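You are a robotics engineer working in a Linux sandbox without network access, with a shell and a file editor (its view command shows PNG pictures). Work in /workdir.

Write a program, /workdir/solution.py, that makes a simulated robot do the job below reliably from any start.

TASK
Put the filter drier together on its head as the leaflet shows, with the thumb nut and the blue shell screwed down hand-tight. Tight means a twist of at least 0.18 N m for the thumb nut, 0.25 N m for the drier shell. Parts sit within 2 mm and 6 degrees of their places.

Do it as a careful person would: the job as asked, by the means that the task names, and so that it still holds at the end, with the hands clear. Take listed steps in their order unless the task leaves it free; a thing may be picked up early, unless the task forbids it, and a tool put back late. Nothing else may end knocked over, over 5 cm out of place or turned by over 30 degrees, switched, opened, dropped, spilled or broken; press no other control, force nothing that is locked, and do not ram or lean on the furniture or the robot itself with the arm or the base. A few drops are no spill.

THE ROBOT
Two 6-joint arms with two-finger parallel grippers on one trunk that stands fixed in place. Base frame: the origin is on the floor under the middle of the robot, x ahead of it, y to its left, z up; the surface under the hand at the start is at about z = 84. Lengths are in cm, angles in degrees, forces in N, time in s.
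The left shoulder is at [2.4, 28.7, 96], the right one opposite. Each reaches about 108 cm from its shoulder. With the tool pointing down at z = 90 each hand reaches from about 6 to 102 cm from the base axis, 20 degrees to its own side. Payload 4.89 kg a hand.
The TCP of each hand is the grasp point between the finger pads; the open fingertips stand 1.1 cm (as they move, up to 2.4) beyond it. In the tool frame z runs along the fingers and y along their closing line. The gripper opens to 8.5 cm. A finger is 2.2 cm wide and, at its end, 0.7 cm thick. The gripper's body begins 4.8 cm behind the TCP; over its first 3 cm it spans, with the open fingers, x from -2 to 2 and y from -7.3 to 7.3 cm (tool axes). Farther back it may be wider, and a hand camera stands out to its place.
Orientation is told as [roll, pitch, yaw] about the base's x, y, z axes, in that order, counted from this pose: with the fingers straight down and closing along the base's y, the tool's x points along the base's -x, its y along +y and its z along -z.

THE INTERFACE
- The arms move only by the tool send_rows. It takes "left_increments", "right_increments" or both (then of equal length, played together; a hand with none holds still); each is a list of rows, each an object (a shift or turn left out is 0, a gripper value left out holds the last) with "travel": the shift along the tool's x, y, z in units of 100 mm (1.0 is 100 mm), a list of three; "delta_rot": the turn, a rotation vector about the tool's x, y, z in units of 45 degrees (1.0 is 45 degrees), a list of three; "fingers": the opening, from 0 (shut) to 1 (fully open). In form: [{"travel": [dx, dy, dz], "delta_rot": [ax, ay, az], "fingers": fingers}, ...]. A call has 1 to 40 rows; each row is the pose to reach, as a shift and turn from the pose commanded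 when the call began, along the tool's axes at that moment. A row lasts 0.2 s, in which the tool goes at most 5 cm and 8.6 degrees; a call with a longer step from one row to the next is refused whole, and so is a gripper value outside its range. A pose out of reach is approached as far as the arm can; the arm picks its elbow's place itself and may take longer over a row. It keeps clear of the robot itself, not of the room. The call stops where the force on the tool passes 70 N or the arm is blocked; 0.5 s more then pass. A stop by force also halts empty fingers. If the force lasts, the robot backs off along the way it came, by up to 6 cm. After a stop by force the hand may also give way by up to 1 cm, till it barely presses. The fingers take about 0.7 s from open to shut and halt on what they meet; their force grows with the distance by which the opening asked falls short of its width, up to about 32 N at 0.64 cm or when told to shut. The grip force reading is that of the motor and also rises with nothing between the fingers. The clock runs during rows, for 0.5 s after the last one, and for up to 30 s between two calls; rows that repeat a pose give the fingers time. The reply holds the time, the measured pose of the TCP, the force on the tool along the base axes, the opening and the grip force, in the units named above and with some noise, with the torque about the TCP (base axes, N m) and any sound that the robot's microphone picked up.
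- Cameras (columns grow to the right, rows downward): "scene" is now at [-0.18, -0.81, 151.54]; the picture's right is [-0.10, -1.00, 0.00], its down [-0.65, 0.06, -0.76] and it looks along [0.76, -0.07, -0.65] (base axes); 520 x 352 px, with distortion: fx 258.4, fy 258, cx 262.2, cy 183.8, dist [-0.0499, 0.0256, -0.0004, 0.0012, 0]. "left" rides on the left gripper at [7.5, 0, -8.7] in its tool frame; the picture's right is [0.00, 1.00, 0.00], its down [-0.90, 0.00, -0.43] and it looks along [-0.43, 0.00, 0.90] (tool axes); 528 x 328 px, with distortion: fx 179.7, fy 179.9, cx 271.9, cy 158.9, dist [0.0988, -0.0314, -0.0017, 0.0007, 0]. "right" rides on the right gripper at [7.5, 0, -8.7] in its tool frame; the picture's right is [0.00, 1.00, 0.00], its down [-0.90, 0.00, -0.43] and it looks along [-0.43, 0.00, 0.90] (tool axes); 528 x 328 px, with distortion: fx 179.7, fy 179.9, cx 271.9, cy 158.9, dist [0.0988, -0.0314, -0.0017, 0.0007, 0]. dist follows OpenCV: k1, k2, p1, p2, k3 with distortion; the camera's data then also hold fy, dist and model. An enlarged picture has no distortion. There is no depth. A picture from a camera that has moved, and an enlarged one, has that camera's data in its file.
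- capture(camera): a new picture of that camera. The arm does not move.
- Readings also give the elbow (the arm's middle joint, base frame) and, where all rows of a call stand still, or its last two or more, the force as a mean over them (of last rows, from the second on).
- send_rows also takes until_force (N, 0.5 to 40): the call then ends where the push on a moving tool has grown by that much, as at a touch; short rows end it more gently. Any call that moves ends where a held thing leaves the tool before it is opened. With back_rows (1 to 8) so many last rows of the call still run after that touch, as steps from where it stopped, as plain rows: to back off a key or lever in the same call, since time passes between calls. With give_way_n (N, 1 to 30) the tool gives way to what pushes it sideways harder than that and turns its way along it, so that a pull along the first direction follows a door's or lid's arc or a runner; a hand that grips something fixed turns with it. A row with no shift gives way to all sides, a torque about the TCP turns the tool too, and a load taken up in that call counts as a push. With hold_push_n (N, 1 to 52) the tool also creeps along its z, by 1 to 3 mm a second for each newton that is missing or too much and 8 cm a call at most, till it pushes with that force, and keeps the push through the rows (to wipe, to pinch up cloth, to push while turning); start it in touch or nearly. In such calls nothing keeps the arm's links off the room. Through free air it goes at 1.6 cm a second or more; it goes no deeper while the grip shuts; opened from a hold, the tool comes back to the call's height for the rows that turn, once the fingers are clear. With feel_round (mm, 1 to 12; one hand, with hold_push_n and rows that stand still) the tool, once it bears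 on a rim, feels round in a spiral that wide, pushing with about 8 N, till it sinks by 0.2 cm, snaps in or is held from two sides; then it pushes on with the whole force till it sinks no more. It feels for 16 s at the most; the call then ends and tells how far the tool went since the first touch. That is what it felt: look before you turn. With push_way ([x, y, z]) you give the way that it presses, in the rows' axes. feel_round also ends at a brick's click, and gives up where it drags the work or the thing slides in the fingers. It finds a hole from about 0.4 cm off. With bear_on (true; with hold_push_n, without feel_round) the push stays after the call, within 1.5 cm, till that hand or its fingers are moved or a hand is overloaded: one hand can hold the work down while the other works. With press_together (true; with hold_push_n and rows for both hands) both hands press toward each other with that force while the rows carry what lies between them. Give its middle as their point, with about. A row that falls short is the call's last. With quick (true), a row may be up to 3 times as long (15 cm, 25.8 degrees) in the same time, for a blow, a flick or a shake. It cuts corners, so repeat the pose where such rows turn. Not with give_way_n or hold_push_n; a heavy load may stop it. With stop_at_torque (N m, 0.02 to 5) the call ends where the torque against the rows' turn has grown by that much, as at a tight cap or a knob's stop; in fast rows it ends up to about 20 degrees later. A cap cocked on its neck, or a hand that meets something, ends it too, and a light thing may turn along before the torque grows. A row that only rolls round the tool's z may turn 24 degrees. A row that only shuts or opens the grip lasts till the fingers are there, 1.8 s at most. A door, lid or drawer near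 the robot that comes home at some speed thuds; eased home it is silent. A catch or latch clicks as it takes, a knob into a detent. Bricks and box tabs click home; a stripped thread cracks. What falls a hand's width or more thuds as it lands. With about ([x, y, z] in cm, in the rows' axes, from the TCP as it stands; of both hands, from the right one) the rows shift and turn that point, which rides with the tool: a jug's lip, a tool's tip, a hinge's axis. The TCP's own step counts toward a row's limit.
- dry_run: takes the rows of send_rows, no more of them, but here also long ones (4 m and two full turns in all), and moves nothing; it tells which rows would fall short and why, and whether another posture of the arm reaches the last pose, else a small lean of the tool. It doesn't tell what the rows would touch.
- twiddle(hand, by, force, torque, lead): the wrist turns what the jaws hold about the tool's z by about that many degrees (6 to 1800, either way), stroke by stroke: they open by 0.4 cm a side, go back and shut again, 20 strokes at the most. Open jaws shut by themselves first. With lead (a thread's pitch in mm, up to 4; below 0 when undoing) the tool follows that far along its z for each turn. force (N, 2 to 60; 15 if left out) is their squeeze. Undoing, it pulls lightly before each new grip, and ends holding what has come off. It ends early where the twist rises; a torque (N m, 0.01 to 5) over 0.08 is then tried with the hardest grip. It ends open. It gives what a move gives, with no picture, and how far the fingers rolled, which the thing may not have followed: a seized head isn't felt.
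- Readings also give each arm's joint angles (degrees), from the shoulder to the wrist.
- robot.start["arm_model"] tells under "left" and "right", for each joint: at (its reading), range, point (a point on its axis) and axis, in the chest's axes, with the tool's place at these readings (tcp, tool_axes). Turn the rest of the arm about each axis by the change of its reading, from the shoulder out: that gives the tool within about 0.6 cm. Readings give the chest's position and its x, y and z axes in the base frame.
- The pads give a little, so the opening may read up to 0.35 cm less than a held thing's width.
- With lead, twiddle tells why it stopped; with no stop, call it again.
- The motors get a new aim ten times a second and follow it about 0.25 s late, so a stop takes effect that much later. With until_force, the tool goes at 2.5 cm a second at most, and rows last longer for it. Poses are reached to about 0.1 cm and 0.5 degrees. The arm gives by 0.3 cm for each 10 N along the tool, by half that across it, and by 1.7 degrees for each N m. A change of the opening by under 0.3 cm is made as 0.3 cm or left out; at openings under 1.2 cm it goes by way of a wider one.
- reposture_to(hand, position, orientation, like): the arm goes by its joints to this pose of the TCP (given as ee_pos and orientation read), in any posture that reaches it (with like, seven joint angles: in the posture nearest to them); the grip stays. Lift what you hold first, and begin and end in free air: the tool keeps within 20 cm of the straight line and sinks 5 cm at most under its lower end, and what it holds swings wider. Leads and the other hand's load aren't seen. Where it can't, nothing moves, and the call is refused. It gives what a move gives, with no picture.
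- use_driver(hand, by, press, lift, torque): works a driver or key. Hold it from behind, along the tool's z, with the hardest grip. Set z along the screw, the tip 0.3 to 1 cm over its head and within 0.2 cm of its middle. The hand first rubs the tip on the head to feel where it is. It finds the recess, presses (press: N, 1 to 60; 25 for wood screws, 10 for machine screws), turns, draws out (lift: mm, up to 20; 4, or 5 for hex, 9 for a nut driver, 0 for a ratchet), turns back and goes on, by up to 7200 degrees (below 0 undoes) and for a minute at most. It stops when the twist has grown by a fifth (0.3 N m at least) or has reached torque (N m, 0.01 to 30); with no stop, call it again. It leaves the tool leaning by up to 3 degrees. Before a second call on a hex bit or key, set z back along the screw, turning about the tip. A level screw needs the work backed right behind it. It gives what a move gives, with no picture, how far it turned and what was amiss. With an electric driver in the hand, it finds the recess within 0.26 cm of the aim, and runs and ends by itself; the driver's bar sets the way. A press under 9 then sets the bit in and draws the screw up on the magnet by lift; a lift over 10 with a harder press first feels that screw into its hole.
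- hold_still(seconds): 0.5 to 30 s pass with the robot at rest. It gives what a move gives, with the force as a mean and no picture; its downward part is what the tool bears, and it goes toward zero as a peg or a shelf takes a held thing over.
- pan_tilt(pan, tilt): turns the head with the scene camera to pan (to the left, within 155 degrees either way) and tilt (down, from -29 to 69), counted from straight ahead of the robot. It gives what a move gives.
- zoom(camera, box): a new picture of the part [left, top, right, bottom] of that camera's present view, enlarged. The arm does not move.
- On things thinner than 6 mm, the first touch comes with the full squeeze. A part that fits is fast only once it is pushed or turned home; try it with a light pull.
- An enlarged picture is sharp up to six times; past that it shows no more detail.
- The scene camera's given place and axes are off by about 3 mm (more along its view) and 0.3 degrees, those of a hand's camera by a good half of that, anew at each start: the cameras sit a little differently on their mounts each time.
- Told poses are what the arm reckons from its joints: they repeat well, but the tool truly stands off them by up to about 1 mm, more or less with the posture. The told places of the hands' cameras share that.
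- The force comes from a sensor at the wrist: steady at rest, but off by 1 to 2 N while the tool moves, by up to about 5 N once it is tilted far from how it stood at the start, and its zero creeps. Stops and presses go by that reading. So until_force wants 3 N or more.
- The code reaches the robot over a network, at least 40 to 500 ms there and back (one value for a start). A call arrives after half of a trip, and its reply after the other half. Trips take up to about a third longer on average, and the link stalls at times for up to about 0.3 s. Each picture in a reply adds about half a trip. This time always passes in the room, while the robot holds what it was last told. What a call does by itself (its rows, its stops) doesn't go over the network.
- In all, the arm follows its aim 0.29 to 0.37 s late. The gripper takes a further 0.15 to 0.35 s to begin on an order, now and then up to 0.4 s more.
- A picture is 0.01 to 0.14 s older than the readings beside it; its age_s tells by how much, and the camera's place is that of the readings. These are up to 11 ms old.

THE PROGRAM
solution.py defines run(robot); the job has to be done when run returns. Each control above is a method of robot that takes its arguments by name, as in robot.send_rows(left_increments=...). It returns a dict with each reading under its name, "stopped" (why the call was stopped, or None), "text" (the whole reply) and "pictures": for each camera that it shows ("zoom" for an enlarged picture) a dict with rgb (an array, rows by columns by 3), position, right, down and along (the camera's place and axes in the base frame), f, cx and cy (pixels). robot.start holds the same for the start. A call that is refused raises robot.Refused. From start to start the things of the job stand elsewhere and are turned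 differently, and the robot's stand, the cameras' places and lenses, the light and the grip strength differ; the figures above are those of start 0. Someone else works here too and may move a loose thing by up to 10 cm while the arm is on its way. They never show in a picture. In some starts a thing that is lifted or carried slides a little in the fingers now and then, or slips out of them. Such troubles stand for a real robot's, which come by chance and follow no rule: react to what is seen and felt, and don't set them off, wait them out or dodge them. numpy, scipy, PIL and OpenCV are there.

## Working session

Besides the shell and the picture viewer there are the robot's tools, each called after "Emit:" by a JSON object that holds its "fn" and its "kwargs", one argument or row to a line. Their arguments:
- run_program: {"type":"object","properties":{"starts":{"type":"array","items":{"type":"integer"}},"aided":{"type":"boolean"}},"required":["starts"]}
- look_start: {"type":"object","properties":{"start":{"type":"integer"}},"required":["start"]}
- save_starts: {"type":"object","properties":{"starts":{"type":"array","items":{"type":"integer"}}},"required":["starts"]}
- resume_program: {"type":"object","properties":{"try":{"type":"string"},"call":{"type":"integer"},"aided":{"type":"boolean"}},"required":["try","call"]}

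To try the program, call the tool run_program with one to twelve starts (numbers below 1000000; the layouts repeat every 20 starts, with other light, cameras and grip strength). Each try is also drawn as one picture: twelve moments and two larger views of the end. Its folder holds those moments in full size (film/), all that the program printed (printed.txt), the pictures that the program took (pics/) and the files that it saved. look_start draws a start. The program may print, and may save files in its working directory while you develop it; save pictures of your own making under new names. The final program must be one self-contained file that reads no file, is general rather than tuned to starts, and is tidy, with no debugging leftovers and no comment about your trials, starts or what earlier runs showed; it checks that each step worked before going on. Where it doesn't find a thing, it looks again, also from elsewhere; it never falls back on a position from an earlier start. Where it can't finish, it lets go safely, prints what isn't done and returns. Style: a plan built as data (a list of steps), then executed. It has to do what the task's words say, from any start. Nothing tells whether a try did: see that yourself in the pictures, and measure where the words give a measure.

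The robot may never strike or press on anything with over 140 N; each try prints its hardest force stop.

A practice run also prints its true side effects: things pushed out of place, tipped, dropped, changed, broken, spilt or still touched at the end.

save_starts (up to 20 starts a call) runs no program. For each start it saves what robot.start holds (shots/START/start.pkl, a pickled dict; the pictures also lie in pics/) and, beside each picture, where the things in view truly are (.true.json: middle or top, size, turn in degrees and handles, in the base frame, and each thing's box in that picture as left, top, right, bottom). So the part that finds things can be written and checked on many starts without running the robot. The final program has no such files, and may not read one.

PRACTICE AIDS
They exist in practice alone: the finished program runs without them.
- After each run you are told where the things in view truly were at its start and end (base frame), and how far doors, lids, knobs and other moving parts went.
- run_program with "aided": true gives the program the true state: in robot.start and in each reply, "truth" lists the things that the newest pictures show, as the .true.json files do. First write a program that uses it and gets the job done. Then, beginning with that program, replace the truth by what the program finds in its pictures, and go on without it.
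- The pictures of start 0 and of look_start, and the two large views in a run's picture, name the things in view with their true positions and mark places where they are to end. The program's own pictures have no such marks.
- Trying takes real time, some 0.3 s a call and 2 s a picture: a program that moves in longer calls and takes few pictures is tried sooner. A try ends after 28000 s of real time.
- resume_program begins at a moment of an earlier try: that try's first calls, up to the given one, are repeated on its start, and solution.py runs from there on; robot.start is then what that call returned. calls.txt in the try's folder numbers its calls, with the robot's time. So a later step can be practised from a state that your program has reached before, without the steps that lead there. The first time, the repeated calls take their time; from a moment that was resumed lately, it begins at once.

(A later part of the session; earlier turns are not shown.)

```bash
cd /workdir && sed -n 620,1130p solution.py
```

```text
CHANNELS = np.array([[1 / 3, 1 / 3, 1 / 3], [2.5, -2.5, 0], [0.5, 0.5, -1]], np.float32)
FAINT_EDGE = 0.12       # a step in log colour that counts half
score_of = attrgetter("score")


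def blurred(image, sigma):
    return cv2.GaussianBlur(image, (0, 0), max(sigma, 0.3)).reshape(image.shape)


def colour_key(logs, part):
    """From 0 to 1 for each pixel, how plainly it has the thing's colour."""
    red, green, blue = np.moveaxis(logs, -1, 0)
    if part is RING:
        key = (green - np.maximum(red, blue) - 0.08) / 0.35
    elif part is STAND:
        key = np.minimum(0.6 - abs(red - blue), np.median(green) - green) / 0.3
    else:
        key = (blue - red - 0.25) / 0.4
    return np.clip(key, 0, 1)


class Sight:
    """A picture, searched for one thing. `blockers` are spheres that stand in the way."""

    def __init__(self, view, part, blockers=()):
        self.view, self.part, self.blockers = view, part, np.reshape(blockers, (-1, 4))
        logs = np.log(view.rgb + 12)
        self.key = colour_key(logs, part)
        self.image = 0.5 * self.key[..., None] if part is RING else logs @ CHANNELS.T
        self.fields = {}

    def field(self, sigma):
        """For each pixel: the edge's doubled angle, as cosine and sine times its strength, and the strength."""
        sigma = 2 ** (round(2 * np.log2(max(sigma, 1.0))) / 2)
        if sigma not in self.fields:
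            gy, gx = np.gradient(blurred(self.image, sigma) * np.float32(2.5 * sigma), axis=(0, 1))
            self.fields[sigma] = np.concatenate([dot(gx, gx) - dot(gy, gy), 2 * dot(gx, gy),
                                                 dot(gx, gx) + dot(gy, gy)], -1)
        return self.fields[sigma]

    def trace(self, centre, axis, t=FINE):
        """Points of the outline, their pixels, the normals there and the weights."""
        curves, weight = outline(self.part, centre, axis, self.view.place, t)
        pixels = self.view.project(curves)
        tangent = np.gradient(pixels, axis=-2)
        weight = weight * norm(tangent, axis=-1)
        normals = unit(tangent)[..., ::-1] * [1, -1]
        lead = curves.shape[:-3]
        return (curves.reshape(*lead, -1, 3), pixels.reshape(*lead, -1, 2), normals.reshape(*lead, -1, 2),
                weight.reshape(*lead, -1))

    def unblocked(self, points):
        rays, offsets = points - self.view.place, self.blockers[:, :3] - self.view.place
        depth = unit(rays) @ offsets.T
        inside = self.blockers[:, 3] ** 2 - np.sum(offsets ** 2, -1) + depth ** 2
        entry = depth - np.sqrt(abs(inside))
        return ~np.any((inside > 0) & (entry > 3) & (entry < norm(rays, axis=-1)[:, None]), -1)

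    def response(self, pixels, normals, sigma):
        """How well the edges at the pixels lie square to the normals, and how strong they are."""
        field = self.view.sample(pixels, self.field(sigma))
        x, y = normals[..., 0], normals[..., 1]
        return field[..., 0] * (x * x - y * y) + field[..., 1] * 2 * x * y, field[..., 2]

    def match(self, centre, axis, blur):
        """From 0 to 1, how much of the outline lies within about `blur` cm of a fitting edge."""
        single = centre.ndim == 1
        points, pixels, normals, weight = self.trace(centre, axis, FINE if single else COARSE)
        aligned, strength = self.response(pixels, normals, blur * self.view.scale(points.reshape(-1, 3).mean(0)))
        seen = self.view.shows(pixels) & (self.unblocked(points) if single else True)
        total = np.maximum(np.sum(weight * seen, -1), 0.6 * np.sum(weight, -1)) + 1e-6
        return np.sum(weight * seen * aligned / (strength + FAINT_EDGE ** 2), -1) / total

    def knurl(self, centre, axis):
        """Up to 1, how plainly the side of the nut's wheel shows its grooves."""
        ways = spokes(axis, 120)
        points = centre + NUT_HUB_HEIGHT / 2 * axis + NUT.radius * ways[ways @ unit(self.view.place - centre) > 0.35]
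        pixels = self.view.project(points)
        normals = unit(self.view.project(points + 0.1 * axis) - pixels)[:, ::-1] * [1, -1]
        aligned, strength = self.response(pixels, normals, 1.0)
        return np.mean(aligned / (strength + FAINT_EDGE ** 2))

    def score(self, centre, axis):
        """How well a fit is borne out. From close by, a nut on its rim is told chiefly by its knurl."""
        match = self.match(centre, axis, 0.05)
        side_on = max(abs(axis[2]), abs(axis @ unit(self.view.place - centre))) < 0.6
        if self.part is NUT and side_on and self.view.scale(centre) > 20:
            return (match + 2 * self.knurl(centre, axis)) / 3
        return match

    def cover(self, centre, axis):
        """From 0 to 1, how much more of the thing's colour lies inside the outline than around it."""
        _, pixels, _, weight = self.trace(centre, axis, COARSE)
        pixels, weight = pixels[..., :4 * len(COARSE), :], weight[..., :4 * len(COARSE)]
        middle = pixels.mean(-2, keepdims=True)
        step = sum(np.sign(1 - size) * self.view.sample(middle + size * (pixels - middle), self.key)
                   for size in (0.8, 0.92, 1.08, 1.2)) / 2
        return np.maximum(np.sum(weight * step * self.view.shows(pixels), -1) / (np.sum(weight, -1) + 1e-6), 0)

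    def nearest_edges(self, spot, reach):
        """For each point of the outline: its normal, the likeliest edge along it, a weight and the scale."""
        points, pixels, normals, weight = self.trace(spot.centre, spot.axis)
        scale = self.view.scale(points.mean(0))
        steps = np.linspace(-1, 1, 21) * max(reach * scale, 2.5)
        aligned = self.response(pixels[:, None] + steps[:, None] * normals[:, None], normals[:, None], steps[-1] / 8)[0]
        profile = np.sqrt(np.maximum(aligned, 0))
        before, middle, after = profile[:, :-2], profile[:, 1:-1], profile[:, 2:]
        merit = ((middle > before) & (middle >= after)) * middle / (middle + 2 * FAINT_EDGE)
        merit *= np.exp(-(steps[1:-1] / steps[-1]) ** 2)
        pick = np.arange(len(points)), merit.argmax(1)
        between = (after - before)[pick] / np.maximum(2 * (2 * middle - before - after)[pick], 1e-6)
        offset = steps[1:-1][pick[1]] + np.clip(between, -0.5, 0.5) * (steps[1] - steps[0])
        weight = np.sqrt(weight) * merit[pick] ** 2 * self.view.shows(pixels, 3) * self.unblocked(points)
        return normals, pixels + offset[:, None] * normals, weight, np.full(len(points), steps[-1])

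    def pixels(self, centre, axis):
        return self.trace(centre, axis)[1]


class Sights(list):
    """Several pictures of one thing, fitted together."""

    def match(self, centre, axis, blur):
        return np.mean([sight.match(centre, axis, blur) for sight in self], 0)

    def score(self, centre, axis):
        return np.mean([sight.score(centre, axis) for sight in self])

    def nearest_edges(self, spot, reach):
        return map(np.concatenate, zip(*(sight.nearest_edges(spot, reach) for sight in self)))

    def pixels(self, centre, axis):
        return np.concatenate([sight.pixels(centre, axis) for sight in self], -2)


def freedom(shift, spin=(0, 0, 0), axes=np.eye(3)):
    """How far a thing may be off a guess: cm along and degrees about the given axes."""
    spread = np.kron(np.eye(2), axes) * np.r_[shift, spin]
    return spread[:, np.r_[shift, spin] > 0]


def varied(spot, spread, amounts):
    change = amounts @ spread.T
    spin = Rotation.from_rotvec(change[..., 3:], degrees=True)
    return spot.centre + change[..., :3], spin.apply(spot.axis)


def fit(sight, guess, spread, reach=0.5, start=0.0):
    """Draws the guess's outline onto the edges within `reach` cm, moving it only as `spread` allows."""
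    count = spread.shape[1]
    amounts, probes = start + np.zeros(count), np.vstack([np.zeros(count), 0.01 * np.eye(count)])
    for span in np.geomspace(reach, 0.08, 7):
        centres, axes = varied(guess, spread, amounts + probes)
        normals, edges, weight, limit = sight.nearest_edges(Spot(guess.part, centres[0], axes[0]), span)
        misses = np.sum((sight.pixels(centres, axes) - edges) * normals, -1)
        miss, slope, step = misses[0], (misses[1:] - misses[0]).T / 0.01, np.zeros(count)
        for _ in range(6):
            trust = 0.1 * weight / (1 + (4 * (miss + slope @ step) / limit) ** 2)
            step = -np.linalg.solve(slope.T * trust @ slope + np.eye(count), slope.T @ (trust * miss) + amounts)
        amounts = amounts + step
    centre, axis = varied(guess, spread, amounts)
    return Spot(guess.part, centre, axis, sight.score(centre, axis))


def best_guesses(rate, centres, axes, apart, count):
    """Indices of the few guesses that are rated best, no two of them alike."""
    scores = np.concatenate([rate(centres[k:k + 2000], axes[k:k + 2000])
                             for k in range(0, len(centres), 2000)] + [np.zeros(0)])
    best = []
    while len(best) < count and scores.max(initial=0) > 0:
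        k = scores.argmax()
        best.append(k)
        scores[(norm(centres - centres[k], axis=1) < apart) & (axes @ axes[k] > 0.9)] = 0
    return best


def locate(sight, guess, spread, tries=3000):
    """Searches all round a guess, then fits."""
    amounts = qmc.Halton(spread.shape[1], scramble=False).random(tries) * 4 - 2
    best = best_guesses(partial(sight.match, blur=0.15), *varied(guess, spread, amounts), 0.6, 3)
    return max((fit(sight, guess, spread, 0.45, start) for start in [0.0, *amounts[best]]), key=score_of)


# ---------------------------------------------------------------- finding things

def see_ports(view, head):
    """Which of the boss's holes a picture shows whole, and their pixels."""
    head = locate(Sight(view, HEAD), head, freedom((0.8, 0.8, 0.15), (0, 0, 2)))
    sight = Sight(view, PORT, beads(at_height(head.centre, BOSS_TOP), at_height(head.centre, ROD_TOP), 0.45))
    seen = {}
    for index, port in enumerate(PORTS @ turn(UP, bearing(head.axis)).T):
        spot = fit(sight, Spot(PORT, head.centre + port, head.axis), freedom((0.1, 0.1, 0)), 0.12)
        if spot.score > 0.8 and sight.unblocked(sight.trace(spot.centre, spot.axis)[0]).all():
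            seen[index] = view.project(spot.centre + (BOSS_TOP - BENCH) * UP)
    return seen


def solve_mount(views, head):
    """The correction of a hand camera's mount, and the head's middle, on which its pictures agree; or None."""
    sightings = [(view, seen) for view in views if len(seen := see_ports(view, head)) >= 3]
    if len(sightings) < 3:
        return None

    def misses(x):
        ports = at_height(head.centre[:2] + x[6:8], BOSS_TOP) + PORTS @ turn(UP, bearing(head.axis) + x[8]).T
        pixels = [(view.remounted(x[:6]).project(ports[list(seen)]) - list(seen.values())).ravel()
                  for view, seen in sightings]
        return np.concatenate(pixels + [x[:6] / 0.2])
    result = least_squares(misses, np.zeros(9), loss="soft_l1")
    return (result.x[:6], head.centre + np.r_[result.x[6:8], 0]) if np.median(abs(result.fun)) < 1.5 else None


def disc(radius):
    return cv2.getStructuringElement(cv2.MORPH_ELLIPSE, (2 * int(radius) + 1,) * 2)


class Changes:
    """Where a part can have got to: where the bench looks otherwise than before, or the `unseen` spots hid it."""

    def __init__(self, view, before, unseen, radius):
        old = copy(view)
        old.rgb = view.rgb.copy()
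        old.paste(before)
        ratio = np.log((blurred(view.rgb, 2.0) + 35) / (blurred(old.rgb, 2.0) + 35))
        changed = abs(ratio - np.median(ratio, (0, 1))).max(-1) > 0.15
        self.view = view
        self.mask = cv2.erode(cv2.dilate(changed.astype(np.uint8), disc(radius + 3)), disc(radius))
        self.mask |= view.silhouettes(unseen)

    def allow(self, points):
        pixels = self.view.project(points)
        return (self.view.sample(pixels, self.mask) > 0) | ~self.view.shows(pixels)


def leaning_axes(*tilts):
    return [turn(pivot, tilt) @ UP for pivot, tilt in product(heading(np.arange(0, 360, 20)), tilts)]


def resting_ways(part, fallen):
    """(height of the middle, axis) for the ways in which a thing rests as it is laid out, or after a fall."""
    if part in (HEAD, STAND):
        return [(BENCH, axis) for axis in heading(np.arange(-90, 90, 10))]
    if part is RING and not fallen:
        return [(RAIL_TOP + RING_CORD, UP)]
    if part is RING:
        return [(BENCH + RING.depth(axis), axis) for axis in [UP] + leaning_axes(18, 36, 54, 72, 90)]
    standing = [(BENCH + part.height / 2, axis) for axis in ([UP, -UP] if fallen and part in ONE_WAY_UP else [UP])]
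    lying = [(BENCH + part.radius, axis) for axis in heading(np.arange(0, 360 if part in ONE_WAY_UP else 180, 10))]
    if not fallen:
        return lying if part is SHELL else standing
    return standing + lying + [(BENCH + 1.08, axis) for axis in leaning_axes(44) if part is NUT]


def on_bench(spot, shift, spin=8):
    """The freedom of a thing that rests as the spot says."""
    return freedom((shift, shift, 0.03), (0, 0, spin * (abs(spot.axis[2]) < 0.9)))


def seat_freedom(part):
    return freedom((0.15, 0.15, 0.5), (7, 7, 0)) if part is RING else freedom((0.1, 0.1, 0.5), (0.7, 0.7, 0))


def search(sight, middle, half, changes=None):
    """Fits of a thing's outline at the most promising places within a rectangle of the bench.

    The thing is sought as it is laid out; given `changes`, as it may have fallen there.
    """
    view, part = sight.view, sight.part
    by_colour = part in (HEAD, STAND, SHELL)
    step = 0.8 if by_colour else 0.4

    def rate(centres, axes):
        inside = changes.allow(sight.trace(centres, axes, COARSE)[0]).mean(-1) ** 4 if changes else 1.0
        return inside * (sight.cover(centres, axes) if by_colour else sight.match(centres, axes, 0.2))
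    signs = cv2.blur(sight.key, (9, 9)) > 0.6 if by_colour else sight.field(2.0)[..., 2] > (2 * FAINT_EDGE) ** 2
    near = cv2.dilate(signs.astype(np.float32), np.ones((int(1.5 * part.radius * view.scale(middle)),) * 2))
    if part is RING:
        near = cv2.dilate(near, disc(view.scale(middle)))
    cells, centres, axes = slab(middle, 0, half, step), [], []
    for z, axis in resting_ways(part, fallen=changes is not None):
        places = cells + (z - BENCH) * UP
        places = places[changes.allow(places)] if changes else places
        pixels = view.project(places)
        centres.append(places[view.shows(pixels) & (view.sample(pixels, near) > 0.5)])
        axes.append(np.broadcast_to(axis, centres[-1].shape))
    centres, axes = np.vstack(centres), np.vstack(axes)
    found = []
    for k in best_guesses(rate, centres, axes, 2.5 * step, 8):
        guess = Spot(part, centres[k], axes[k])
        leaning = part is RING and guess.axis[2] < 1
        spread = freedom((0.3, 0.3, 0.5), (6, 6, 6)) if leaning else on_bench(guess, 0.7 * step, 5)
        spot = locate(sight, guess, spread, 400)
        if part in (STAND, SHELL):
            spot.score = np.sqrt(max(spot.score, 0) * sight.cover(spot.centre, spot.axis))
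        found.append(spot)
    return found


def find_resting(sights, near):
    """Finds a part within a few centimetres of a sighting, resting as that says or in any other of its ways."""
    ways = [(near.centre[2], near.axis)] + resting_ways(near.part, fallen=True)
    cells = slab(at_height(near.centre, 0), 0, (2.4, 2.4), 0.4)
    centres = np.vstack([cells + z * UP for z, _ in ways])
    axes = np.repeat([axis for _, axis in ways], len(cells), axis=0)
    guesses = [Spot(near.part, centres[k], axes[k])
               for k in best_guesses(partial(sights.match, blur=0.2), centres, axes, 1.0, 6)]
    return max((locate(sights, guess, on_bench(guess, 0.4, 6), 400) for guess in [near] + guesses), key=score_of)


def trace_ring(sights, near):
    """Finds the ring within a few centimetres of a point, lying any way at all."""
    maps = [cv2.distanceTransform((sight.key < 0.5).astype(np.uint8), cv2.DIST_L2, 5) / sight.view.scale(near)
            for sight in sights]

    def greenness(centres, axes):
        cords = ring_outline(centres, axes, sights[0].view.place, COARSE)[0].reshape(len(centres), -1, 3)
        return sum(np.mean(1 / (1 + (View.sample(sight.view.project(cords), distance) / 0.6) ** 2), -1)
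                   for sight, distance in zip(sights, maps))
    draws = qmc.Halton(5, scramble=False).random(80000)
    centres = near + 8 * (draws[:, :3] - 0.5)
    axes = heading(360 * draws[:, 3]) * np.sqrt(1 - draws[:, 4:] ** 2) + draws[:, 4:] * UP
    return max((locate(sights, Spot(RING, centres[k], axes[k]), freedom((0.4, 0.4, 0.4), (9, 9, 9)))
                for k in best_guesses(greenness, centres, axes, 1.0, 4)), key=score_of)


def foot_signs(sight, spot):
    """Above 0 where the near end is the foot: it has an inner circle, and the shell is darker within that."""
    spot = locate(sight, spot, freedom((0.4, 0.4, 0.1), (0, 0, 3 * spot.lying)))
    end, view = spot.centre - spot.axis * spot.part.height / 2, sight.view
    _, pixels, normals, _ = sight.trace(spot.centre, spot.axis)
    aligned, strength = sight.response(pixels[-len(FINE):], normals[-len(FINE):], 1.0)
    signs = np.mean(aligned / (strength + FAINT_EDGE ** 2))
    if spot.part is SHELL:
        rim, within = (view.sample(view.project(end + radius * spokes(spot.axis, 48)), view.rgb)[:, 2] + 5
                       for radius in (SHELL.bore + 0.2, SHELL.bore - 0.35))
        signs += np.median(np.log(rim / within)) - 0.9
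    else:
        signs = 2 * signs - 0.36
    return signs * np.clip(unit(end - view.place) @ spot.axis / 0.35, 0, 1)


def find_clutter(view, head, kit):
    """Points through all that may stand on the bench besides the spots of the kit."""
    logs = np.log(blurred(view.rgb, 0.7) + 12)
    scale, near = view.scale(head), view.project(slab(head, 0, (18, 24), 1.0))
    warm, light = logs[..., 0] - logs[..., 2], logs.mean(-1)
    dark = light < np.median(view.sample(near, light)) - 0.5
    wood = ~dark & (warm > 0.6 * np.median(view.sample(near, warm)))
    known = cv2.dilate(view.silhouettes(kit), disc(1.3 * scale)) > 0
    marked = (dark | (Sight(view, HEAD).field(1.0)[..., 2] > 0.1)) & ~known
    other = ~wood & ~known & (cv2.dilate(marked.astype(np.uint8), disc(3.5 * scale)) > 0)
    other = cv2.morphologyEx(other.astype(np.float32), cv2.MORPH_OPEN, disc(1))
    other = cv2.morphologyEx(other, cv2.MORPH_CLOSE, disc(2.5 * scale))

    cells = slab(head + [8, 0, 0], 0, (42, 66), 1.5)
    pixels = view.project(cells)
    bare = cv2.erode(wood.astype(np.float32), disc(1.5 * scale))
    top = cv2.convexHull(cells[view.shows(pixels) & (view.sample(pixels, bare) > 0.5), :2].astype(np.float32))
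    cells = cells[[cv2.pointPolygonTest(top, cell, False) >= 0 for cell in cells[:, :2].tolist()]]
    columns = cells[:, None] + np.arange(0.5, 31, 1.5)[:, None] * UP
    return columns[np.logical_and.accumulate(view.sample(view.project(columns), other) > 0.5, axis=1)]


# ---------------------------------------------------------------- grasps and paths

RING_LEAN = 28.0        # the tool leans out over the ring's wall, to stay off the rod
RING_DEPTH = 0.65       # how far the fingertips reach past its cord, where there is room
SLACKS = ((1.9, 0.0), (0.8, 1.5))   # room between the open jaws and a part, and what so little of it costs
HOVER = 6.0             # a grasp is begun from so far back
ABOVE_ROD = 2.0         # a part is carried in with its foot so far over the rod
CLUTTER_MARGIN = 1.0


class Room:
    """What is known of the bench."""

    def __init__(self):
        self.spots = {}
        self.clutter = np.zeros((0, 3))     # everything that is not of the kit

    @property
    def head(self):
        return self.spots[HEAD].centre

    def seat(self, part, z=None):
        return Spot(part, at_height(self.head, part.rest if z is None else z), UP)

    def on_head(self, spot):
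        offset = spot.centre - self.seat(spot.part).centre
        return norm(offset[:2]) < (0.35 if spot.part is RING else 1.0) and abs(offset[2]) < 1.3 and not spot.lying

    def sits(self, spot):
        """Whether a part on the head has gone down as far as it goes without screwing."""
        part = spot.part
        top = spot.centre[2] + part.depth(spot.axis)
        return self.on_head(spot) and top < part.rest + part.height / 2 + (0.7 if part is SHELL else 0.45)

    def clashes(self, spot):
        """Whether a part would reach into the bench, or a large one into the head or the stand."""
        part = spot.part
        if spot.centre[2] - part.depth(spot.axis) < BENCH - 0.6:
            return True
        if part not in (CORE, SHELL) or self.on_head(spot):
            return False
        reach = (part.height / 2 - part.radius) * spot.axis
        return self.obstacles(*PARTS).gaps(beads(spot.centre - reach, spot.centre + reach, 0.6 * part.radius))[1] < 0

    def ring_rest(self):
        return Spot(RING, at_height(self.spots[STAND].centre, RAIL_TOP + RING_CORD), UP)

    def on_stand(self, spot):
        return STAND in self.spots and spot.resembles(self.ring_rest(), 1.4)

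    def obstacles(self, *without):
        points = [spot.surface() for part, spot in self.spots.items() if part not in without]
        return Obstacles(np.vstack(points + [np.zeros((0, 3))]), self.clutter)

    def blockers(self, without):
        spheres = [spot.spheres() for part, spot in self.spots.items() if part is not without]
        return np.vstack(spheres + [np.zeros((0, 4))])


class Obstacles:
    def __init__(self, kit, clutter):
        self.kit, self.clutter = cKDTree(kit), cKDTree(clutter)

    def gaps(self, spheres):
        """The least distances from the spheres to the bench, the kit and the clutter."""
        centres, radii = spheres[:, :3], spheres[:, 3]
        distances = [tree.query(centres, distance_upper_bound=15)[0] for tree in (self.kit, self.clutter)]
        return np.min([centres[:, 2] - BENCH, distances[0], distances[1] - CLUTTER_MARGIN] - radii, axis=1)

    def gap(self, spheres, bench=True):
        return self.gaps(spheres)[0 if bench else 1:].min()

    def cost(self, arm, pose, opening, fingers=True):
        """What speaks against standing at a pose: infinite where it can't be done."""
        q = arm.linkage.solve(pose)
        if q is None:
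            return np.inf
        links, body = arm.linkage.chain(q)[1], placed(pose, gripper_spheres(opening))
        forearm = links[:10]
        own = np.min(norm(body[:, None, :3] - forearm[:, :3], axis=-1) - body[:, 3:] - forearm[:, 3])
        gaps = np.minimum(np.minimum(self.gaps(body), self.gaps(links) - [1.0, 1.0, 2.0]), own - 1.0)
        if fingers:
            tips = self.gaps(placed(pose, finger_spheres(opening)))
            gaps = np.minimum(gaps, np.r_[9.0 if tips[0] > -0.05 else 0.0, tips[1:]])
        if min(gaps[:2]) < 0.05 or gaps[2] < -2.5:     # the clutter's bulk is only roughly known
            return np.inf
        return arm.linkage.strain(q) + 4 * max(1 - gaps.min() / 2.0, 0) ** 2


@dataclass
class Grasp:
    pose: Pose
    opening: float      # of the jaws on the way in
    cost: float
    spot: Spot

    @property
    def held(self):
        return self.spot.into(self.pose)

    def unlike(self, other):
        """Zero for the same hold on a part, growing with the difference."""
        return (norm(self.pose.R - other.pose.R) + abs(self.opening - other.opening) / 10
                + norm(self.pose.p - self.spot.centre - other.pose.p + other.spot.centre) / 5)


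def lowest_corner(opening, tilt):
    """How far the fingers reach down under the TCP."""
    return fingertip(opening) * np.cos(np.radians(tilt)) + 1.1 * abs(np.sin(np.radians(tilt)))


def by_the_cord(side, flip, lean, depth, radius=2.58, pitch=0.0):
    """From the ring's middle: the pose with the fingertips `depth` past its cord."""
    R = turn(heading(side + 90), lean) @ tool_axes(side + 90 + flip, pitch)
    return Pose(radius * heading(side) - (fingertip(0.6) - depth) * R[:, 2], R)


def ring_holds(spot, room):
    """By the wall, with the ends of the fingers; on the stand, where it juts out over the rails."""
    if room.on_stand(spot):
        stand = room.spots[STAND]
        for side, skew, flip in product(bearing(stand.axis) + np.array([-90, 90]), (-15, 0, 15), (0, 180)):
            jut = heading(side) @ (spot.centre - stand.centre)
            yield by_the_cord(side + skew, flip, RING_LEAN, RING_DEPTH), 1.3, abs(skew) / 30 + 1.5 * max(0.2 - jut, 0)
        return
    ways = [*product((RING_DEPTH, 0.45), (52, 40, RING_LEAN, 14, 0, -20), (0, -40, 40)), (RING_CORD, 0, 0)]
    for side, flip, (depth, lean, pitch) in product(range(0, 360, 30), (0, 180), ways):
        cost = 6 * (RING_DEPTH - depth) + abs(lean - RING_LEAN) / 40 + abs(pitch) / 25
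        yield by_the_cord(side, flip, lean, depth, 2.69 - abs(lean) / 250, pitch), 1.4, cost


def standing_holds(part):
    for yaw, tilt, (slack, cost) in product(range(0, 360, 15), (0, 15, 30, 45, -20, -45), SLACKS):
        R = tool_axes(yaw, tilt)
        if part.height > 3:
            p = (part.height / 2 - 1.4) * UP - (fingertip(part.width) - 1.3) * R[:, 2]
        else:
            p = at_height(-(fingertip(part.width) - 1.1 * abs(np.tan(np.radians(tilt)))) * R[:, 2],
                          0.2 - part.height / 2 + lowest_corner(part.width, tilt))
        yield Pose(p, R), part.width + slack, cost + abs(tilt) / 30


def lying_holds(part, level):
    """Best slanted toward the end that is to go down, so that the part can be stood up."""
    for flip, slant, share, (slack, cost) in product((0, 180), (45, 35, 25, 12, 0, -20, -40),
                                                     (0.16, 0.32, 0.0, -0.16, -0.32), SLACKS):
        R = tool_axes(bearing(level) + flip, -slant if flip else slant)
        height = max(lowest_corner(part.width, slant) + 0.3 - part.radius, 0.4)
```

```bash
cd /workdir && sed -n 1130,1560p solution.py; echo ......; sed -n '1790,$p' solution.py
```

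```text
        height = max(lowest_corner(part.width, slant) + 0.3 - part.radius, 0.4)
        p = share * part.height * level - R[:, 2] * height / np.cos(np.radians(slant))
        yield Pose(p, R), part.width + slack, cost + (45 - slant) / 30 + flip / 180 + 4 * abs(share - 0.16)


def meets_gripper(held):
    """Whether a part in the jaws would touch anything but the fingers."""
    spheres, part = gripper_spheres(held.part.width), held.part
    along = (spheres[:, :3] - held.centre) @ held.axis
    radial = norm(spheres[:, :3] - held.centre - along[:, None] * held.axis, axis=1)
    outside = np.maximum([abs(along) - part.height / 2, radial - part.radius], 0)
    return np.any(norm(outside, axis=0) < spheres[:, 3] - 0.05)


def grasps(spot, room):
    """The holds are laid out for a part that rests square, and then tipped with it."""
    part = spot.part
    for end in [spot, spot.flipped()] if spot.lying and part not in ONE_WAY_UP else [spot]:
        square = np.sign(end.axis[2]) * UP
        if part is RING:
            square, holds = UP, ring_holds(end, room)
        elif spot.lying:
            square = unit(end.axis * [1, 1, 0])
            holds = lying_holds(part, square)
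        else:
            holds = standing_holds(part)
        tip = swing(square, end.axis)
        for pose, opening, cost in holds:
            grasp = Grasp(Pose(spot.centre + tip @ pose.p, tip @ pose.R), opening, cost, end)
            if not meets_gripper(grasp.held):
                yield grasp


def carrying(held, target, spin):
    """The tool's pose that brings the held part to the target, spun about the target's axis."""
    R = turn(target.axis, spin) @ swing(held.axis, target.axis)
    return Pose(target.centre - R @ held.centre, R)


def release_height(held):
    """How far down the rod a part can be taken before the rod would meet the palm."""
    if held.part is RING:
        return BOSS_TOP + 0.55
    if angle_between(held.axis, -UP) > 27:
        return held.part.rest
    return max(held.part.rest, ROD_TOP + 0.4 - PALM - held.centre[2])


def staging_height(part):
    return ROD_TOP + ABOVE_ROD + part.height / 2


def release_opening(part):
    return 1.3 if part is RING else min(part.width + (2.2 if part is SHELL else 1.2), FULL_OPENING)


def best_berth(arm, held, target, rise, obstacles, fingers=False):
    """The cost and pose of the best way to lower the held part by `rise` onto the target."""
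    best = np.inf, None
    for spin in range(0, 360, 15):
        pose, opening = carrying(held, target, spin), release_opening(held.part)
        cost = obstacles.cost(arm, pose.shifted(rise * UP), held.part.width, fingers=False)
        if cost < best[0]:
            cost += obstacles.cost(arm, pose, opening, fingers)
        if cost < best[0]:
            cost += obstacles.cost(arm, pose.backed(HOVER), opening, fingers=False)
            cost += abs(arm.linkage.solve(pose)[5]) / 300 if cost < np.inf else 0
        if cost < best[0]:
            best = cost, pose
    return best


def berth_on_head(arm, held, room, obstacles):
    z = release_height(held)
    return best_berth(arm, held, room.seat(held.part, z), staging_height(held.part) - z, obstacles)


def places_to_put_down(part, room, obstacles):
    """The ring goes on its stand, other parts on free bench: upright, else lying, else upside down."""
    if part is RING and STAND in room.spots:
        return [room.ring_rest()]
    cells = sorted(slab(room.head - [4, 0, 0], 0, (10, 20), 4.0), key=lambda cell: (
        norm(cell - room.head) / 8 - min(obstacles.gap(np.r_[cell + 2 * UP, 0][None], bench=False), 10)))
    axes = [UP, *heading(np.arange(0, 360, 90)), -UP]
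    return [Spot(part, at_height(cell, BENCH + part.depth(axis)), axis) for axis, cell in product(axes, cells[:3])]


def berth_on_bench(arm, held, room, obstacles):
    for rank, place in enumerate(places_to_put_down(held.part, room, obstacles)):
        place.centre = place.centre + 0.6 * UP
        cost, pose = best_berth(arm, held, place, 4.0, obstacles, fingers=True)
        if pose is not None:
            return cost + rank, pose
    return np.inf, None


def reachable_grasps(arms, spot, room, failed):
    """(cost, arm, grasp), the cheapest first. Grasps like those that have failed come late."""
    options, obstacles = [], room.obstacles(spot.part, room.on_stand(spot) and STAND)
    for arm, grasp in product(arms, grasps(spot, room)):
        cost = grasp.cost + obstacles.cost(arm, grasp.pose, grasp.opening)
        cost += 3 * sum(grasp.spot.resembles(old.spot, 1.5) and grasp.unlike(old) < 0.8 for old in failed)
        for pose in (grasp.pose.backed(HOVER), grasp.pose.shifted(4 * UP)):
            if cost < np.inf:
                cost += obstacles.cost(arm, pose, grasp.opening) / 2
        if cost < np.inf:
            options.append((cost + abs(arm.linkage.solve(grasp.pose)[5]) / 300, arm, grasp))
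    return sorted(options, key=lambda option: option[0])


def choose_grasp(options, berth):
    """The cheapest of the grasps, counting in how the part can then be put down."""
    known, best = {}, (np.inf, None, None)
    for cost, arm, grasp in options:
        if cost >= best[0]:
            break
        key = arm.side, *np.round(grasp.held.axis, 1), *np.round(grasp.held.centre / 2)
        if key not in known:
            known[key] = berth(arm, grasp.held)[0]
        if cost + known[key] < best[0]:
            best = cost + known[key], arm, grasp
    return best[1:]


def ease(share):
    share = np.clip(share, 0, 1)
    return share * share * (3 - 2 * share)


def route(arm, goal, obstacles):
    """Poses from where the arm is to the goal, by its joints, lifted as far as things in the way ask."""
    first, last = arm.joints, arm.linkage.solve(goal, margin=0)
    if last is None:
        raise Setback(f"a pose is out of the {arm.side} arm's reach")
    hand = hand_spheres(arm.opening)
    if arm.held:
        hand = np.vstack([hand, np.insert(arm.held.surface(1.2), 3, 0.2, axis=1)])
    share = np.linspace(0, 1, 61)[:, None]
    best = -np.inf, None
    for lift in (0, 3, 6, 10, 15, 22):
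        joints = (first + (last - first) * (ease((share - 0.15) / 0.7) if lift else share)
                  - lift * ease(np.minimum(share, 1 - share) / 0.25) * [0, 1, 0, 1, 0, 0])
        poses, links = zip(*map(arm.linkage.chain, joints))
        gaps = np.array([obstacles.gap(np.vstack([placed(p, hand), s])) for p, s in zip(poses, links)])
        places = np.array([pose.p for pose in poses])
        wanted = np.minimum(2.5, np.minimum(gaps[0] + 0.3 * norm(places - places[0], axis=1),
                                            gaps[-1] + 0.3 * norm(places - places[-1], axis=1)))
        spare = np.min(gaps - wanted)
        if spare > best[0]:
            best = spare, joints, poses
        if spare > -0.2:
            break
    _, joints, poses = best
    pace = 3.0 if arm.held else 4.2
    steps = [max(norm(b.p - a.p) / pace, norm(rotation_vector(a.R.T @ b.R)) / 7.0, 1e-6)
             for a, b in zip(poses, poses[1:])]
    length = np.r_[0, np.cumsum(steps)]
    count = int(length[-1]) + 4
    speed = np.minimum(np.minimum(np.arange(count), np.arange(count)[::-1]) + 1, 3)
    marks = length[-1] * np.cumsum(speed)[:-1] / speed.sum()
    joints = np.array([np.interp(marks, length, q) for q in joints.T]).T
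    return [arm.linkage.chain(q)[0] for q in joints] + [goal, goal]


# ---------------------------------------------------------------- moving

TOUCH = 4.0             # N
PARKED = np.array([36.0, -50.0, 120.0])     # the right hand, up and aside, where it hides nothing


class Mover:
    """The two arms over the bench."""

    def __init__(self, robot):
        self.robot = robot
        self.arms = [Arm(robot, "left"), Arm(robot, "right")]
        self.room = Room()

    def travel(self, arm, goal):
        for other in self.arms:
            if other is not arm:
                self.park(other)
        self.drive(arm, goal)

    def drive(self, arm, goal):
        stopped = arm.play(route(arm, goal, self.room.obstacles()))
        self.check_hold(arm)
        if stopped:
            raise Setback(f"the {arm.side} arm was stopped on its way: {stopped}")

    def park(self, arm):
        goal = Pose(PARKED * arm.linkage.mirror, FINGERS_DOWN)
        if norm(arm.pose.p - goal.p) > 2:
            self.drive(arm, goal)

    def park_both(self):
        for arm in self.arms:
            self.park(arm)

    def lift(self, arm, height):
        arm.line(arm.aim.shifted(height * UP), 1.0)
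        self.check_hold(arm)

    @staticmethod
    def check_hold(arm):
        if arm.held and not arm.holds(arm.held.part):
            part, arm.held = arm.held.part, None
            raise Setback(f"the {part.name} slipped out of the fingers")


# ---------------------------------------------------------------- looking

SURE = {STAND: 0.5, SHELL: 0.58, CORE: 0.6, RING: 0.6, STRAINER: 0.7, NUT: 0.72}    # in the order of search
GLIMPSED = 0.3          # a fit over this is worth a closer look
SEEN = 0.45             # a close fit under this is not believed
WELL_SEEN = 0.59        # nor one under this, of a part that may lie anywhere
LOOKOUTS = [(-4, 0), (-8, 20), (-8, -20), (10, 16), (10, -16), (-16, 0)]    # from the head


class Watcher(Mover):
    """Finds things with the head's camera and measures them with those on the hands."""

    def __init__(self, robot):
        super().__init__(robot)
        self.scene = Camera(robot)
        self.cameras = {arm: Camera(robot, arm) for arm in self.arms}
        self.rods = {}          # where each arm, by its own reckoning, finds the rod
        self.fitted = set()
        self.overview = None    # the bench as the scene camera last saw it
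        self.disturbed = {}     # parts that may lie any way up, each with the bench as it was before
        self.doubts = []        # sightings that came to nothing

    # ------------------------------------------------------------ the head

    def look_for_head(self, middle, half):
        way = middle - self.scene.last.place
        self.robot.pan_tilt(pan=bearing(way), tilt=min(90 - angle_between(unit(way), -UP), 68))
        self.scene.capture()
        sight = Sight(self.scene.panorama(slab(middle, 0, half, 4.0)), HEAD)
        return max((spot for spot in search(sight, middle, half) if spot.score > SEEN), key=score_of, default=None)

    def find_head(self):
        self.park_both()
        for pan in (0, 35, -35):
            head = self.look_for_head(at_height(70 * heading(pan), BENCH), (26, 30))
            head = head and self.look_for_head(head.centre, (10, 14))
            if head:
                self.room.spots[HEAD] = head
                return
        raise Setback("the head is not in sight")

    def calibration_poses(self, arm):
        """Poses over the head that differ as much as they can."""
        obstacles = self.room.obstacles()
        poses = [Pose(at_height(self.room.head, ROD_TOP + 4.5), tool_axes(yaw, tilt))
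                 for yaw, tilt in product(range(0, 360, 30), (0, 30, -25))]
        poses = [pose for pose in poses if obstacles.cost(arm, pose, FULL_OPENING) < 1.0]
        chosen = sorted(poses, key=lambda pose: (round(pose.R[2, 2], 2), -abs(arm.linkage.solve(pose)[5])))[:1]
        while len(chosen) < min(5, len(poses)):
            chosen.append(max(poses, key=lambda pose: min(
                norm(pose.R - other.R) + norm(pose.R[:, 2] - other.R[:, 2]) for other in chosen)))
        return sorted(chosen, key=lambda pose: arm.linkage.solve(pose)[5])

    def calibrate(self):
        """Each hand looks at the holes in the head from several sides; the scene camera is then set by that."""
        head = self.room.spots[HEAD]
        for arm, camera in self.cameras.items():
            camera.mount, views = np.zeros(6), []
            for pose in self.calibration_poses(arm):
                self.travel(arm, pose)
                views.append(camera.close_up(Spot(PORT, at_height(head.centre, BOSS_TOP), UP), 4.0))
            if solved := solve_mount(views, head):
                camera.mount, self.rods[arm] = solved
        if not self.rods:
            raise Setback("the holes in the head are not seen clearly")
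        shift = np.mean(list(self.rods.values()), 0) - head.centre
        self.scene.mount[:3] += shift @ self.scene.last.axes
        for spot in self.room.spots.values():
            spot.centre = spot.centre + shift

    # ------------------------------------------------------------ the loose parts

    def go_and_look(self, spot, distance, preference):
        """Brings a hand's camera to face the near end of a thing; `preference` rates the line of sight."""
        obstacles, screens = self.room.obstacles(), self.room.obstacles(spot.part)
        best = np.inf, None, None
        for arm, yaw, tilt in product(self.rods or self.arms, range(0, 360, 20), (0, 18, 36)):
            R, seat = tool_axes(yaw, tilt), self.cameras[arm].seat
            look = R @ seat.R[:, 2]
            end = spot.centre - np.sign(look @ spot.axis) * spot.part.height / 2 * spot.axis
            pose = Pose(end - distance * look - R @ seat.p, R)
            cost = preference(look) + norm(pose.p - arm.pose.p) / 60 + norm(pose.R - arm.pose.R) / 5
            if cost < best[0]:
                cost += obstacles.cost(arm, pose, FULL_OPENING)
                cost += 3 * (screens.gap(beads(end - distance * look, end - 3 * look, 1.0)) < 0)
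            if cost < best[0]:
                best = cost, arm, pose
        _, arm, pose = best
        if arm is None:
            raise Setback(f"no hand gets a view of the {spot.part.name}")
        self.travel(arm, pose)
        if arm.opening < FULL_OPENING - 0.5:
            arm.grip(FULL_OPENING)
        return arm

    def blockers(self, arm, part):
        return np.vstack([self.room.blockers(part), placed(arm.pose, hand_spheres(arm.opening))])

    def sight(self, arm, spot, margin):
        return Sight(self.cameras[arm].close_up(spot, margin), spot.part, self.blockers(arm, spot.part))

    def sight_from(self, spot, margin, preference):
        return self.sight(self.go_and_look(spot, 21, preference), spot, margin)

    def overviews(self):
        """Pictures of the bench with what they cover: by the scene camera, then by a hand from place to place."""
        middle, half = self.room.head, (26, 40)
        self.overview = self.scene.panorama(slab(middle, 0, half, 4.0))
        yield self.overview, self.room.blockers, middle, half
        for offset in LOOKOUTS:
            middle, half = self.room.head + [*offset, 0], (16, 16)
            arm = self.go_and_look(Spot(HEAD, middle, UP), 38, lambda look: 5 * look[2])
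            yield self.cameras[arm].panorama(slab(middle, 0, half, 4.0), 10), partial(self.blockers, arm), middle, half

    def unlikelihood(self, spot, obstacles):
        """What speaks against a sighting: an earlier failure, or a place where the thing cannot well be."""
        room, part = self.room, spot.part
        against = 0.25 * sum(spot.resembles(old, 3.0) for old in self.doubts)
        against += max(norm(spot.centre - room.head) - 32, 0) / 60
        if room.on_head(spot) or part is STAND:
            return against
        if part is RING:
            over_stand = STAND not in room.spots or norm((spot.centre - room.spots[STAND].centre)[:2]) < 3.0
            return against + 0.15 * (over_stand != (spot.centre[2] > RAIL_TOP))
        reach = 0.3 * part.height * spot.axis
        taken = obstacles.gap(beads(spot.centre - reach, spot.centre + reach, 0.3 * part.radius), bench=False) < 0
        return against + 0.25 * (taken or room.clashes(spot))

    def pick_out(self, sight, middle, half):
        """The likeliest place of a thing in a picture."""
        part, obstacles = sight.part, self.room.obstacles(sight.part)
        found = search(sight, middle, half)
        if part in self.disturbed:
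            before, spots = self.disturbed[part]
            screens = (part,) if sight.view is self.overview else (part, HEAD, CORE, SHELL)
            unseen = [spots[thing] for thing in screens if thing in spots]
            changes = Changes(self.overview, before, unseen, part.radius * self.overview.scale(middle))
            for spot in found:
                spot.score -= 0.4 * (not changes.allow(spot.centre))
            found += search(sight, middle, half, changes)
            found.append(locate(sight, self.room.seat(part), seat_freedom(part)))
        for spot in found:
            spot.score -= self.unlikelihood(spot, obstacles)
        return max(found, key=score_of, default=Spot(part, middle, UP))

    def survey(self, *wanted):
        """Brings the map up to date, looking from further places until the wanted things are surely seen."""
        self.park_both()
        room, plain, best = self.room, self.scene.capture(), {}
        sought = [part for part in SURE if part not in self.fitted and (part is not STAND or part not in room.spots)]
        for view, blockers, middle, half in self.overviews():
            for part in sought:
                spot = self.pick_out(Sight(view, part, blockers(part)), middle, half)
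                if spot.score > best.get(part, GLIMPSED if part in wanted else SURE[part]):
                    room.spots[part], best[part] = spot, spot.score
            sought = [part for part in sought if part in wanted and best.get(part, 0) < SURE[part]
                      and not (part in best and part in self.disturbed and view is self.overview)]
            if not sought or not len(room.clutter):
                room.clutter = find_clutter(plain, room.head, room.spots.values())
            if not sought:
                return

    def find(self, part):
        self.room.spots.pop(part, None)
        self.survey(part)
        if part not in self.room.spots:
            raise Setback(f"the {part.name} is nowhere to be seen")
        return self.room.spots[part]

    def confirm(self, guess, spot, least=SEEN):
        """Enters a close measurement in the map, or else doubts the sighting that led to it."""
        if spot.score < least or self.room.clashes(spot):
            self.doubts.append(guess)
            raise Setback(f"the {spot.part.name} is not where it was seen")
        self.room.spots[spot.part] = spot
        return spot

    def look_at(self, arm, spot):
        """Measures a part that rests as the spot says, from where the hand stands."""
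        return self.confirm(spot, locate(self.sight(arm, spot, 2.5), spot, on_bench(spot, 1.0)))

    def measure_freely(self, spot):
        """Measures a part that may lean on something, from two sides."""
        sights = Sights([self.sight_from(spot, 3.5, lambda look: 2 * look[2])])
        sights.append(self.sight_from(spot, 3.5, lambda look: 5 * look @ sights[0].view.axes[:, 2]))
        square = find_resting(sights, spot)
        if spot.part is RING:
            free = trace_ring(sights, spot.centre)
        else:
            free = locate(sights, square, freedom((1.0, 1.0, 0.8), (15, 15, 15)), 20000)
        return self.confirm(spot, free if free.score > square.score + 0.08 else square, WELL_SEEN)

    def tell_ends(self, spot):
        """The spot with its axis from the part's foot to its top, told by looking at one end or both."""
        verdict, side = 0.0, 0.0
        for _ in range(2):
            sight = self.sight_from(spot, 2.0, lambda look: (
                4 * side * look @ spot.axis - 8 * min(abs(look @ spot.axis), 0.7)))
            side = np.sign(spot.axis @ (spot.centre - sight.view.place))
            verdict += side * foot_signs(sight, spot if side > 0 else spot.flipped())
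            if abs(verdict) > 0.25:
                break
        return spot if verdict > 0 else spot.flipped()

    def look_in_hand(self, arm):
        """Measures how a rigid part lies in the jaws: as it was taken, unless it has plainly slid."""
        guess, R = arm.held.out_of(arm.pose), arm.pose.R
        if guess.part is RING:
            return
        sight = self.sight(arm, guess, 1.5)
        firm = fit(sight, guess, freedom((0.15, 0.05, 0.05), axes=R), 0.3)
        slid = locate(sight, guess, freedom((0.6, 0.06, 0.6), (0, 6, 0), R))
        best = slid if slid.score > firm.score + 0.15 else firm
        if best.score > 0.3:
            arm.held = best.into(arm.pose)

    def inspect(self, part):
        """Measures a part that has been put on the head, from a second side if the first does not show it."""
        seat, sights = self.room.seat(part), Sights()
        for _ in range(2):
            sights.append(self.sight_from(seat, 1.5, lambda look: 3 * abs(look[2] + 0.72) + sum(
......
            raise Setback(f"the {part.name} is not down on its seat")
        if twist < TWISTS[-1] * part.tight:
            raise Setback(f"the {part.name} does not come tight")
        self.room.spots[part] = self.room.seat(part, part.home)
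        print(f"The {part.name} is down and has borne {twist:.2f} N m.")

    def recover(self):
        """Gets the hands out from among the things and empties them."""
        for arm in self.arms:
            if arm.pose.p[2] < ROD_TOP + 6:
                self.lift(arm, 13 if norm((arm.pose.p - self.room.head)[:2]) < 6 else 5)
            if arm.held:
                self.put_down(arm)


# ---------------------------------------------------------------- the plan

@dataclass
class Step:
    title: str
    action: str
    arguments: tuple = ()
    attempts: int = 3


PLAN = [
    Step("find the head", "find_head"),
    Step("look the bench over", "survey", (STAND, *PARTS)),
    Step("measure the head with the hand cameras", "calibrate"),
    Step("put the sealing ring on", "put_on", (RING,), 12),
    Step("put the strainer on", "put_on", (STRAINER,), 12),
    Step("put the desiccant core on", "put_on", (CORE,), 12),
    Step("put the thumb nut on", "put_on", (NUT,), 12),
    Step("screw the thumb nut down", "screw_down", (NUT,)),
    Step("put the shell on", "put_on", (SHELL,), 12),
    Step("screw the shell down", "screw_down", (SHELL,)),
    Step("take the hands clear", "park_both"),
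]
GIVING_UP = [
    Step("let go", "recover"),
    Step("take the hands clear", "park_both"),
]


def attempt(job, step):
    """Carries a step out, trying again after a setback. True when it is done."""
    for tries in range(step.attempts):
        try:
            if tries:
                job.recover()
            getattr(job, step.action)(*step.arguments)
            return True
        except (Setback, job.robot.Refused) as setback:
            print(f"{step.title}: {setback}")
    return False


def run(robot):
    job = Job(robot)
    for index, step in enumerate(PLAN):
        if not attempt(job, step):
            for last in GIVING_UP:
                attempt(job, last)
            print("Not done: " + "; ".join(left.title for left in PLAN[index:]))
            return
    print("The filter drier is assembled and tight.")
```

```bash
cd /workdir && md5sum solution.py v/solution_final_candidate3.py && grep -nE "open\(|pickle|/workdir|truth|aided" solution.py
```

```text
a839f79c7dd30e1a0f2e33ac0e44f13a  solution.py
a839f79c7dd30e1a0f2e33ac0e44f13a  v/solution_final_candidate3.py
```

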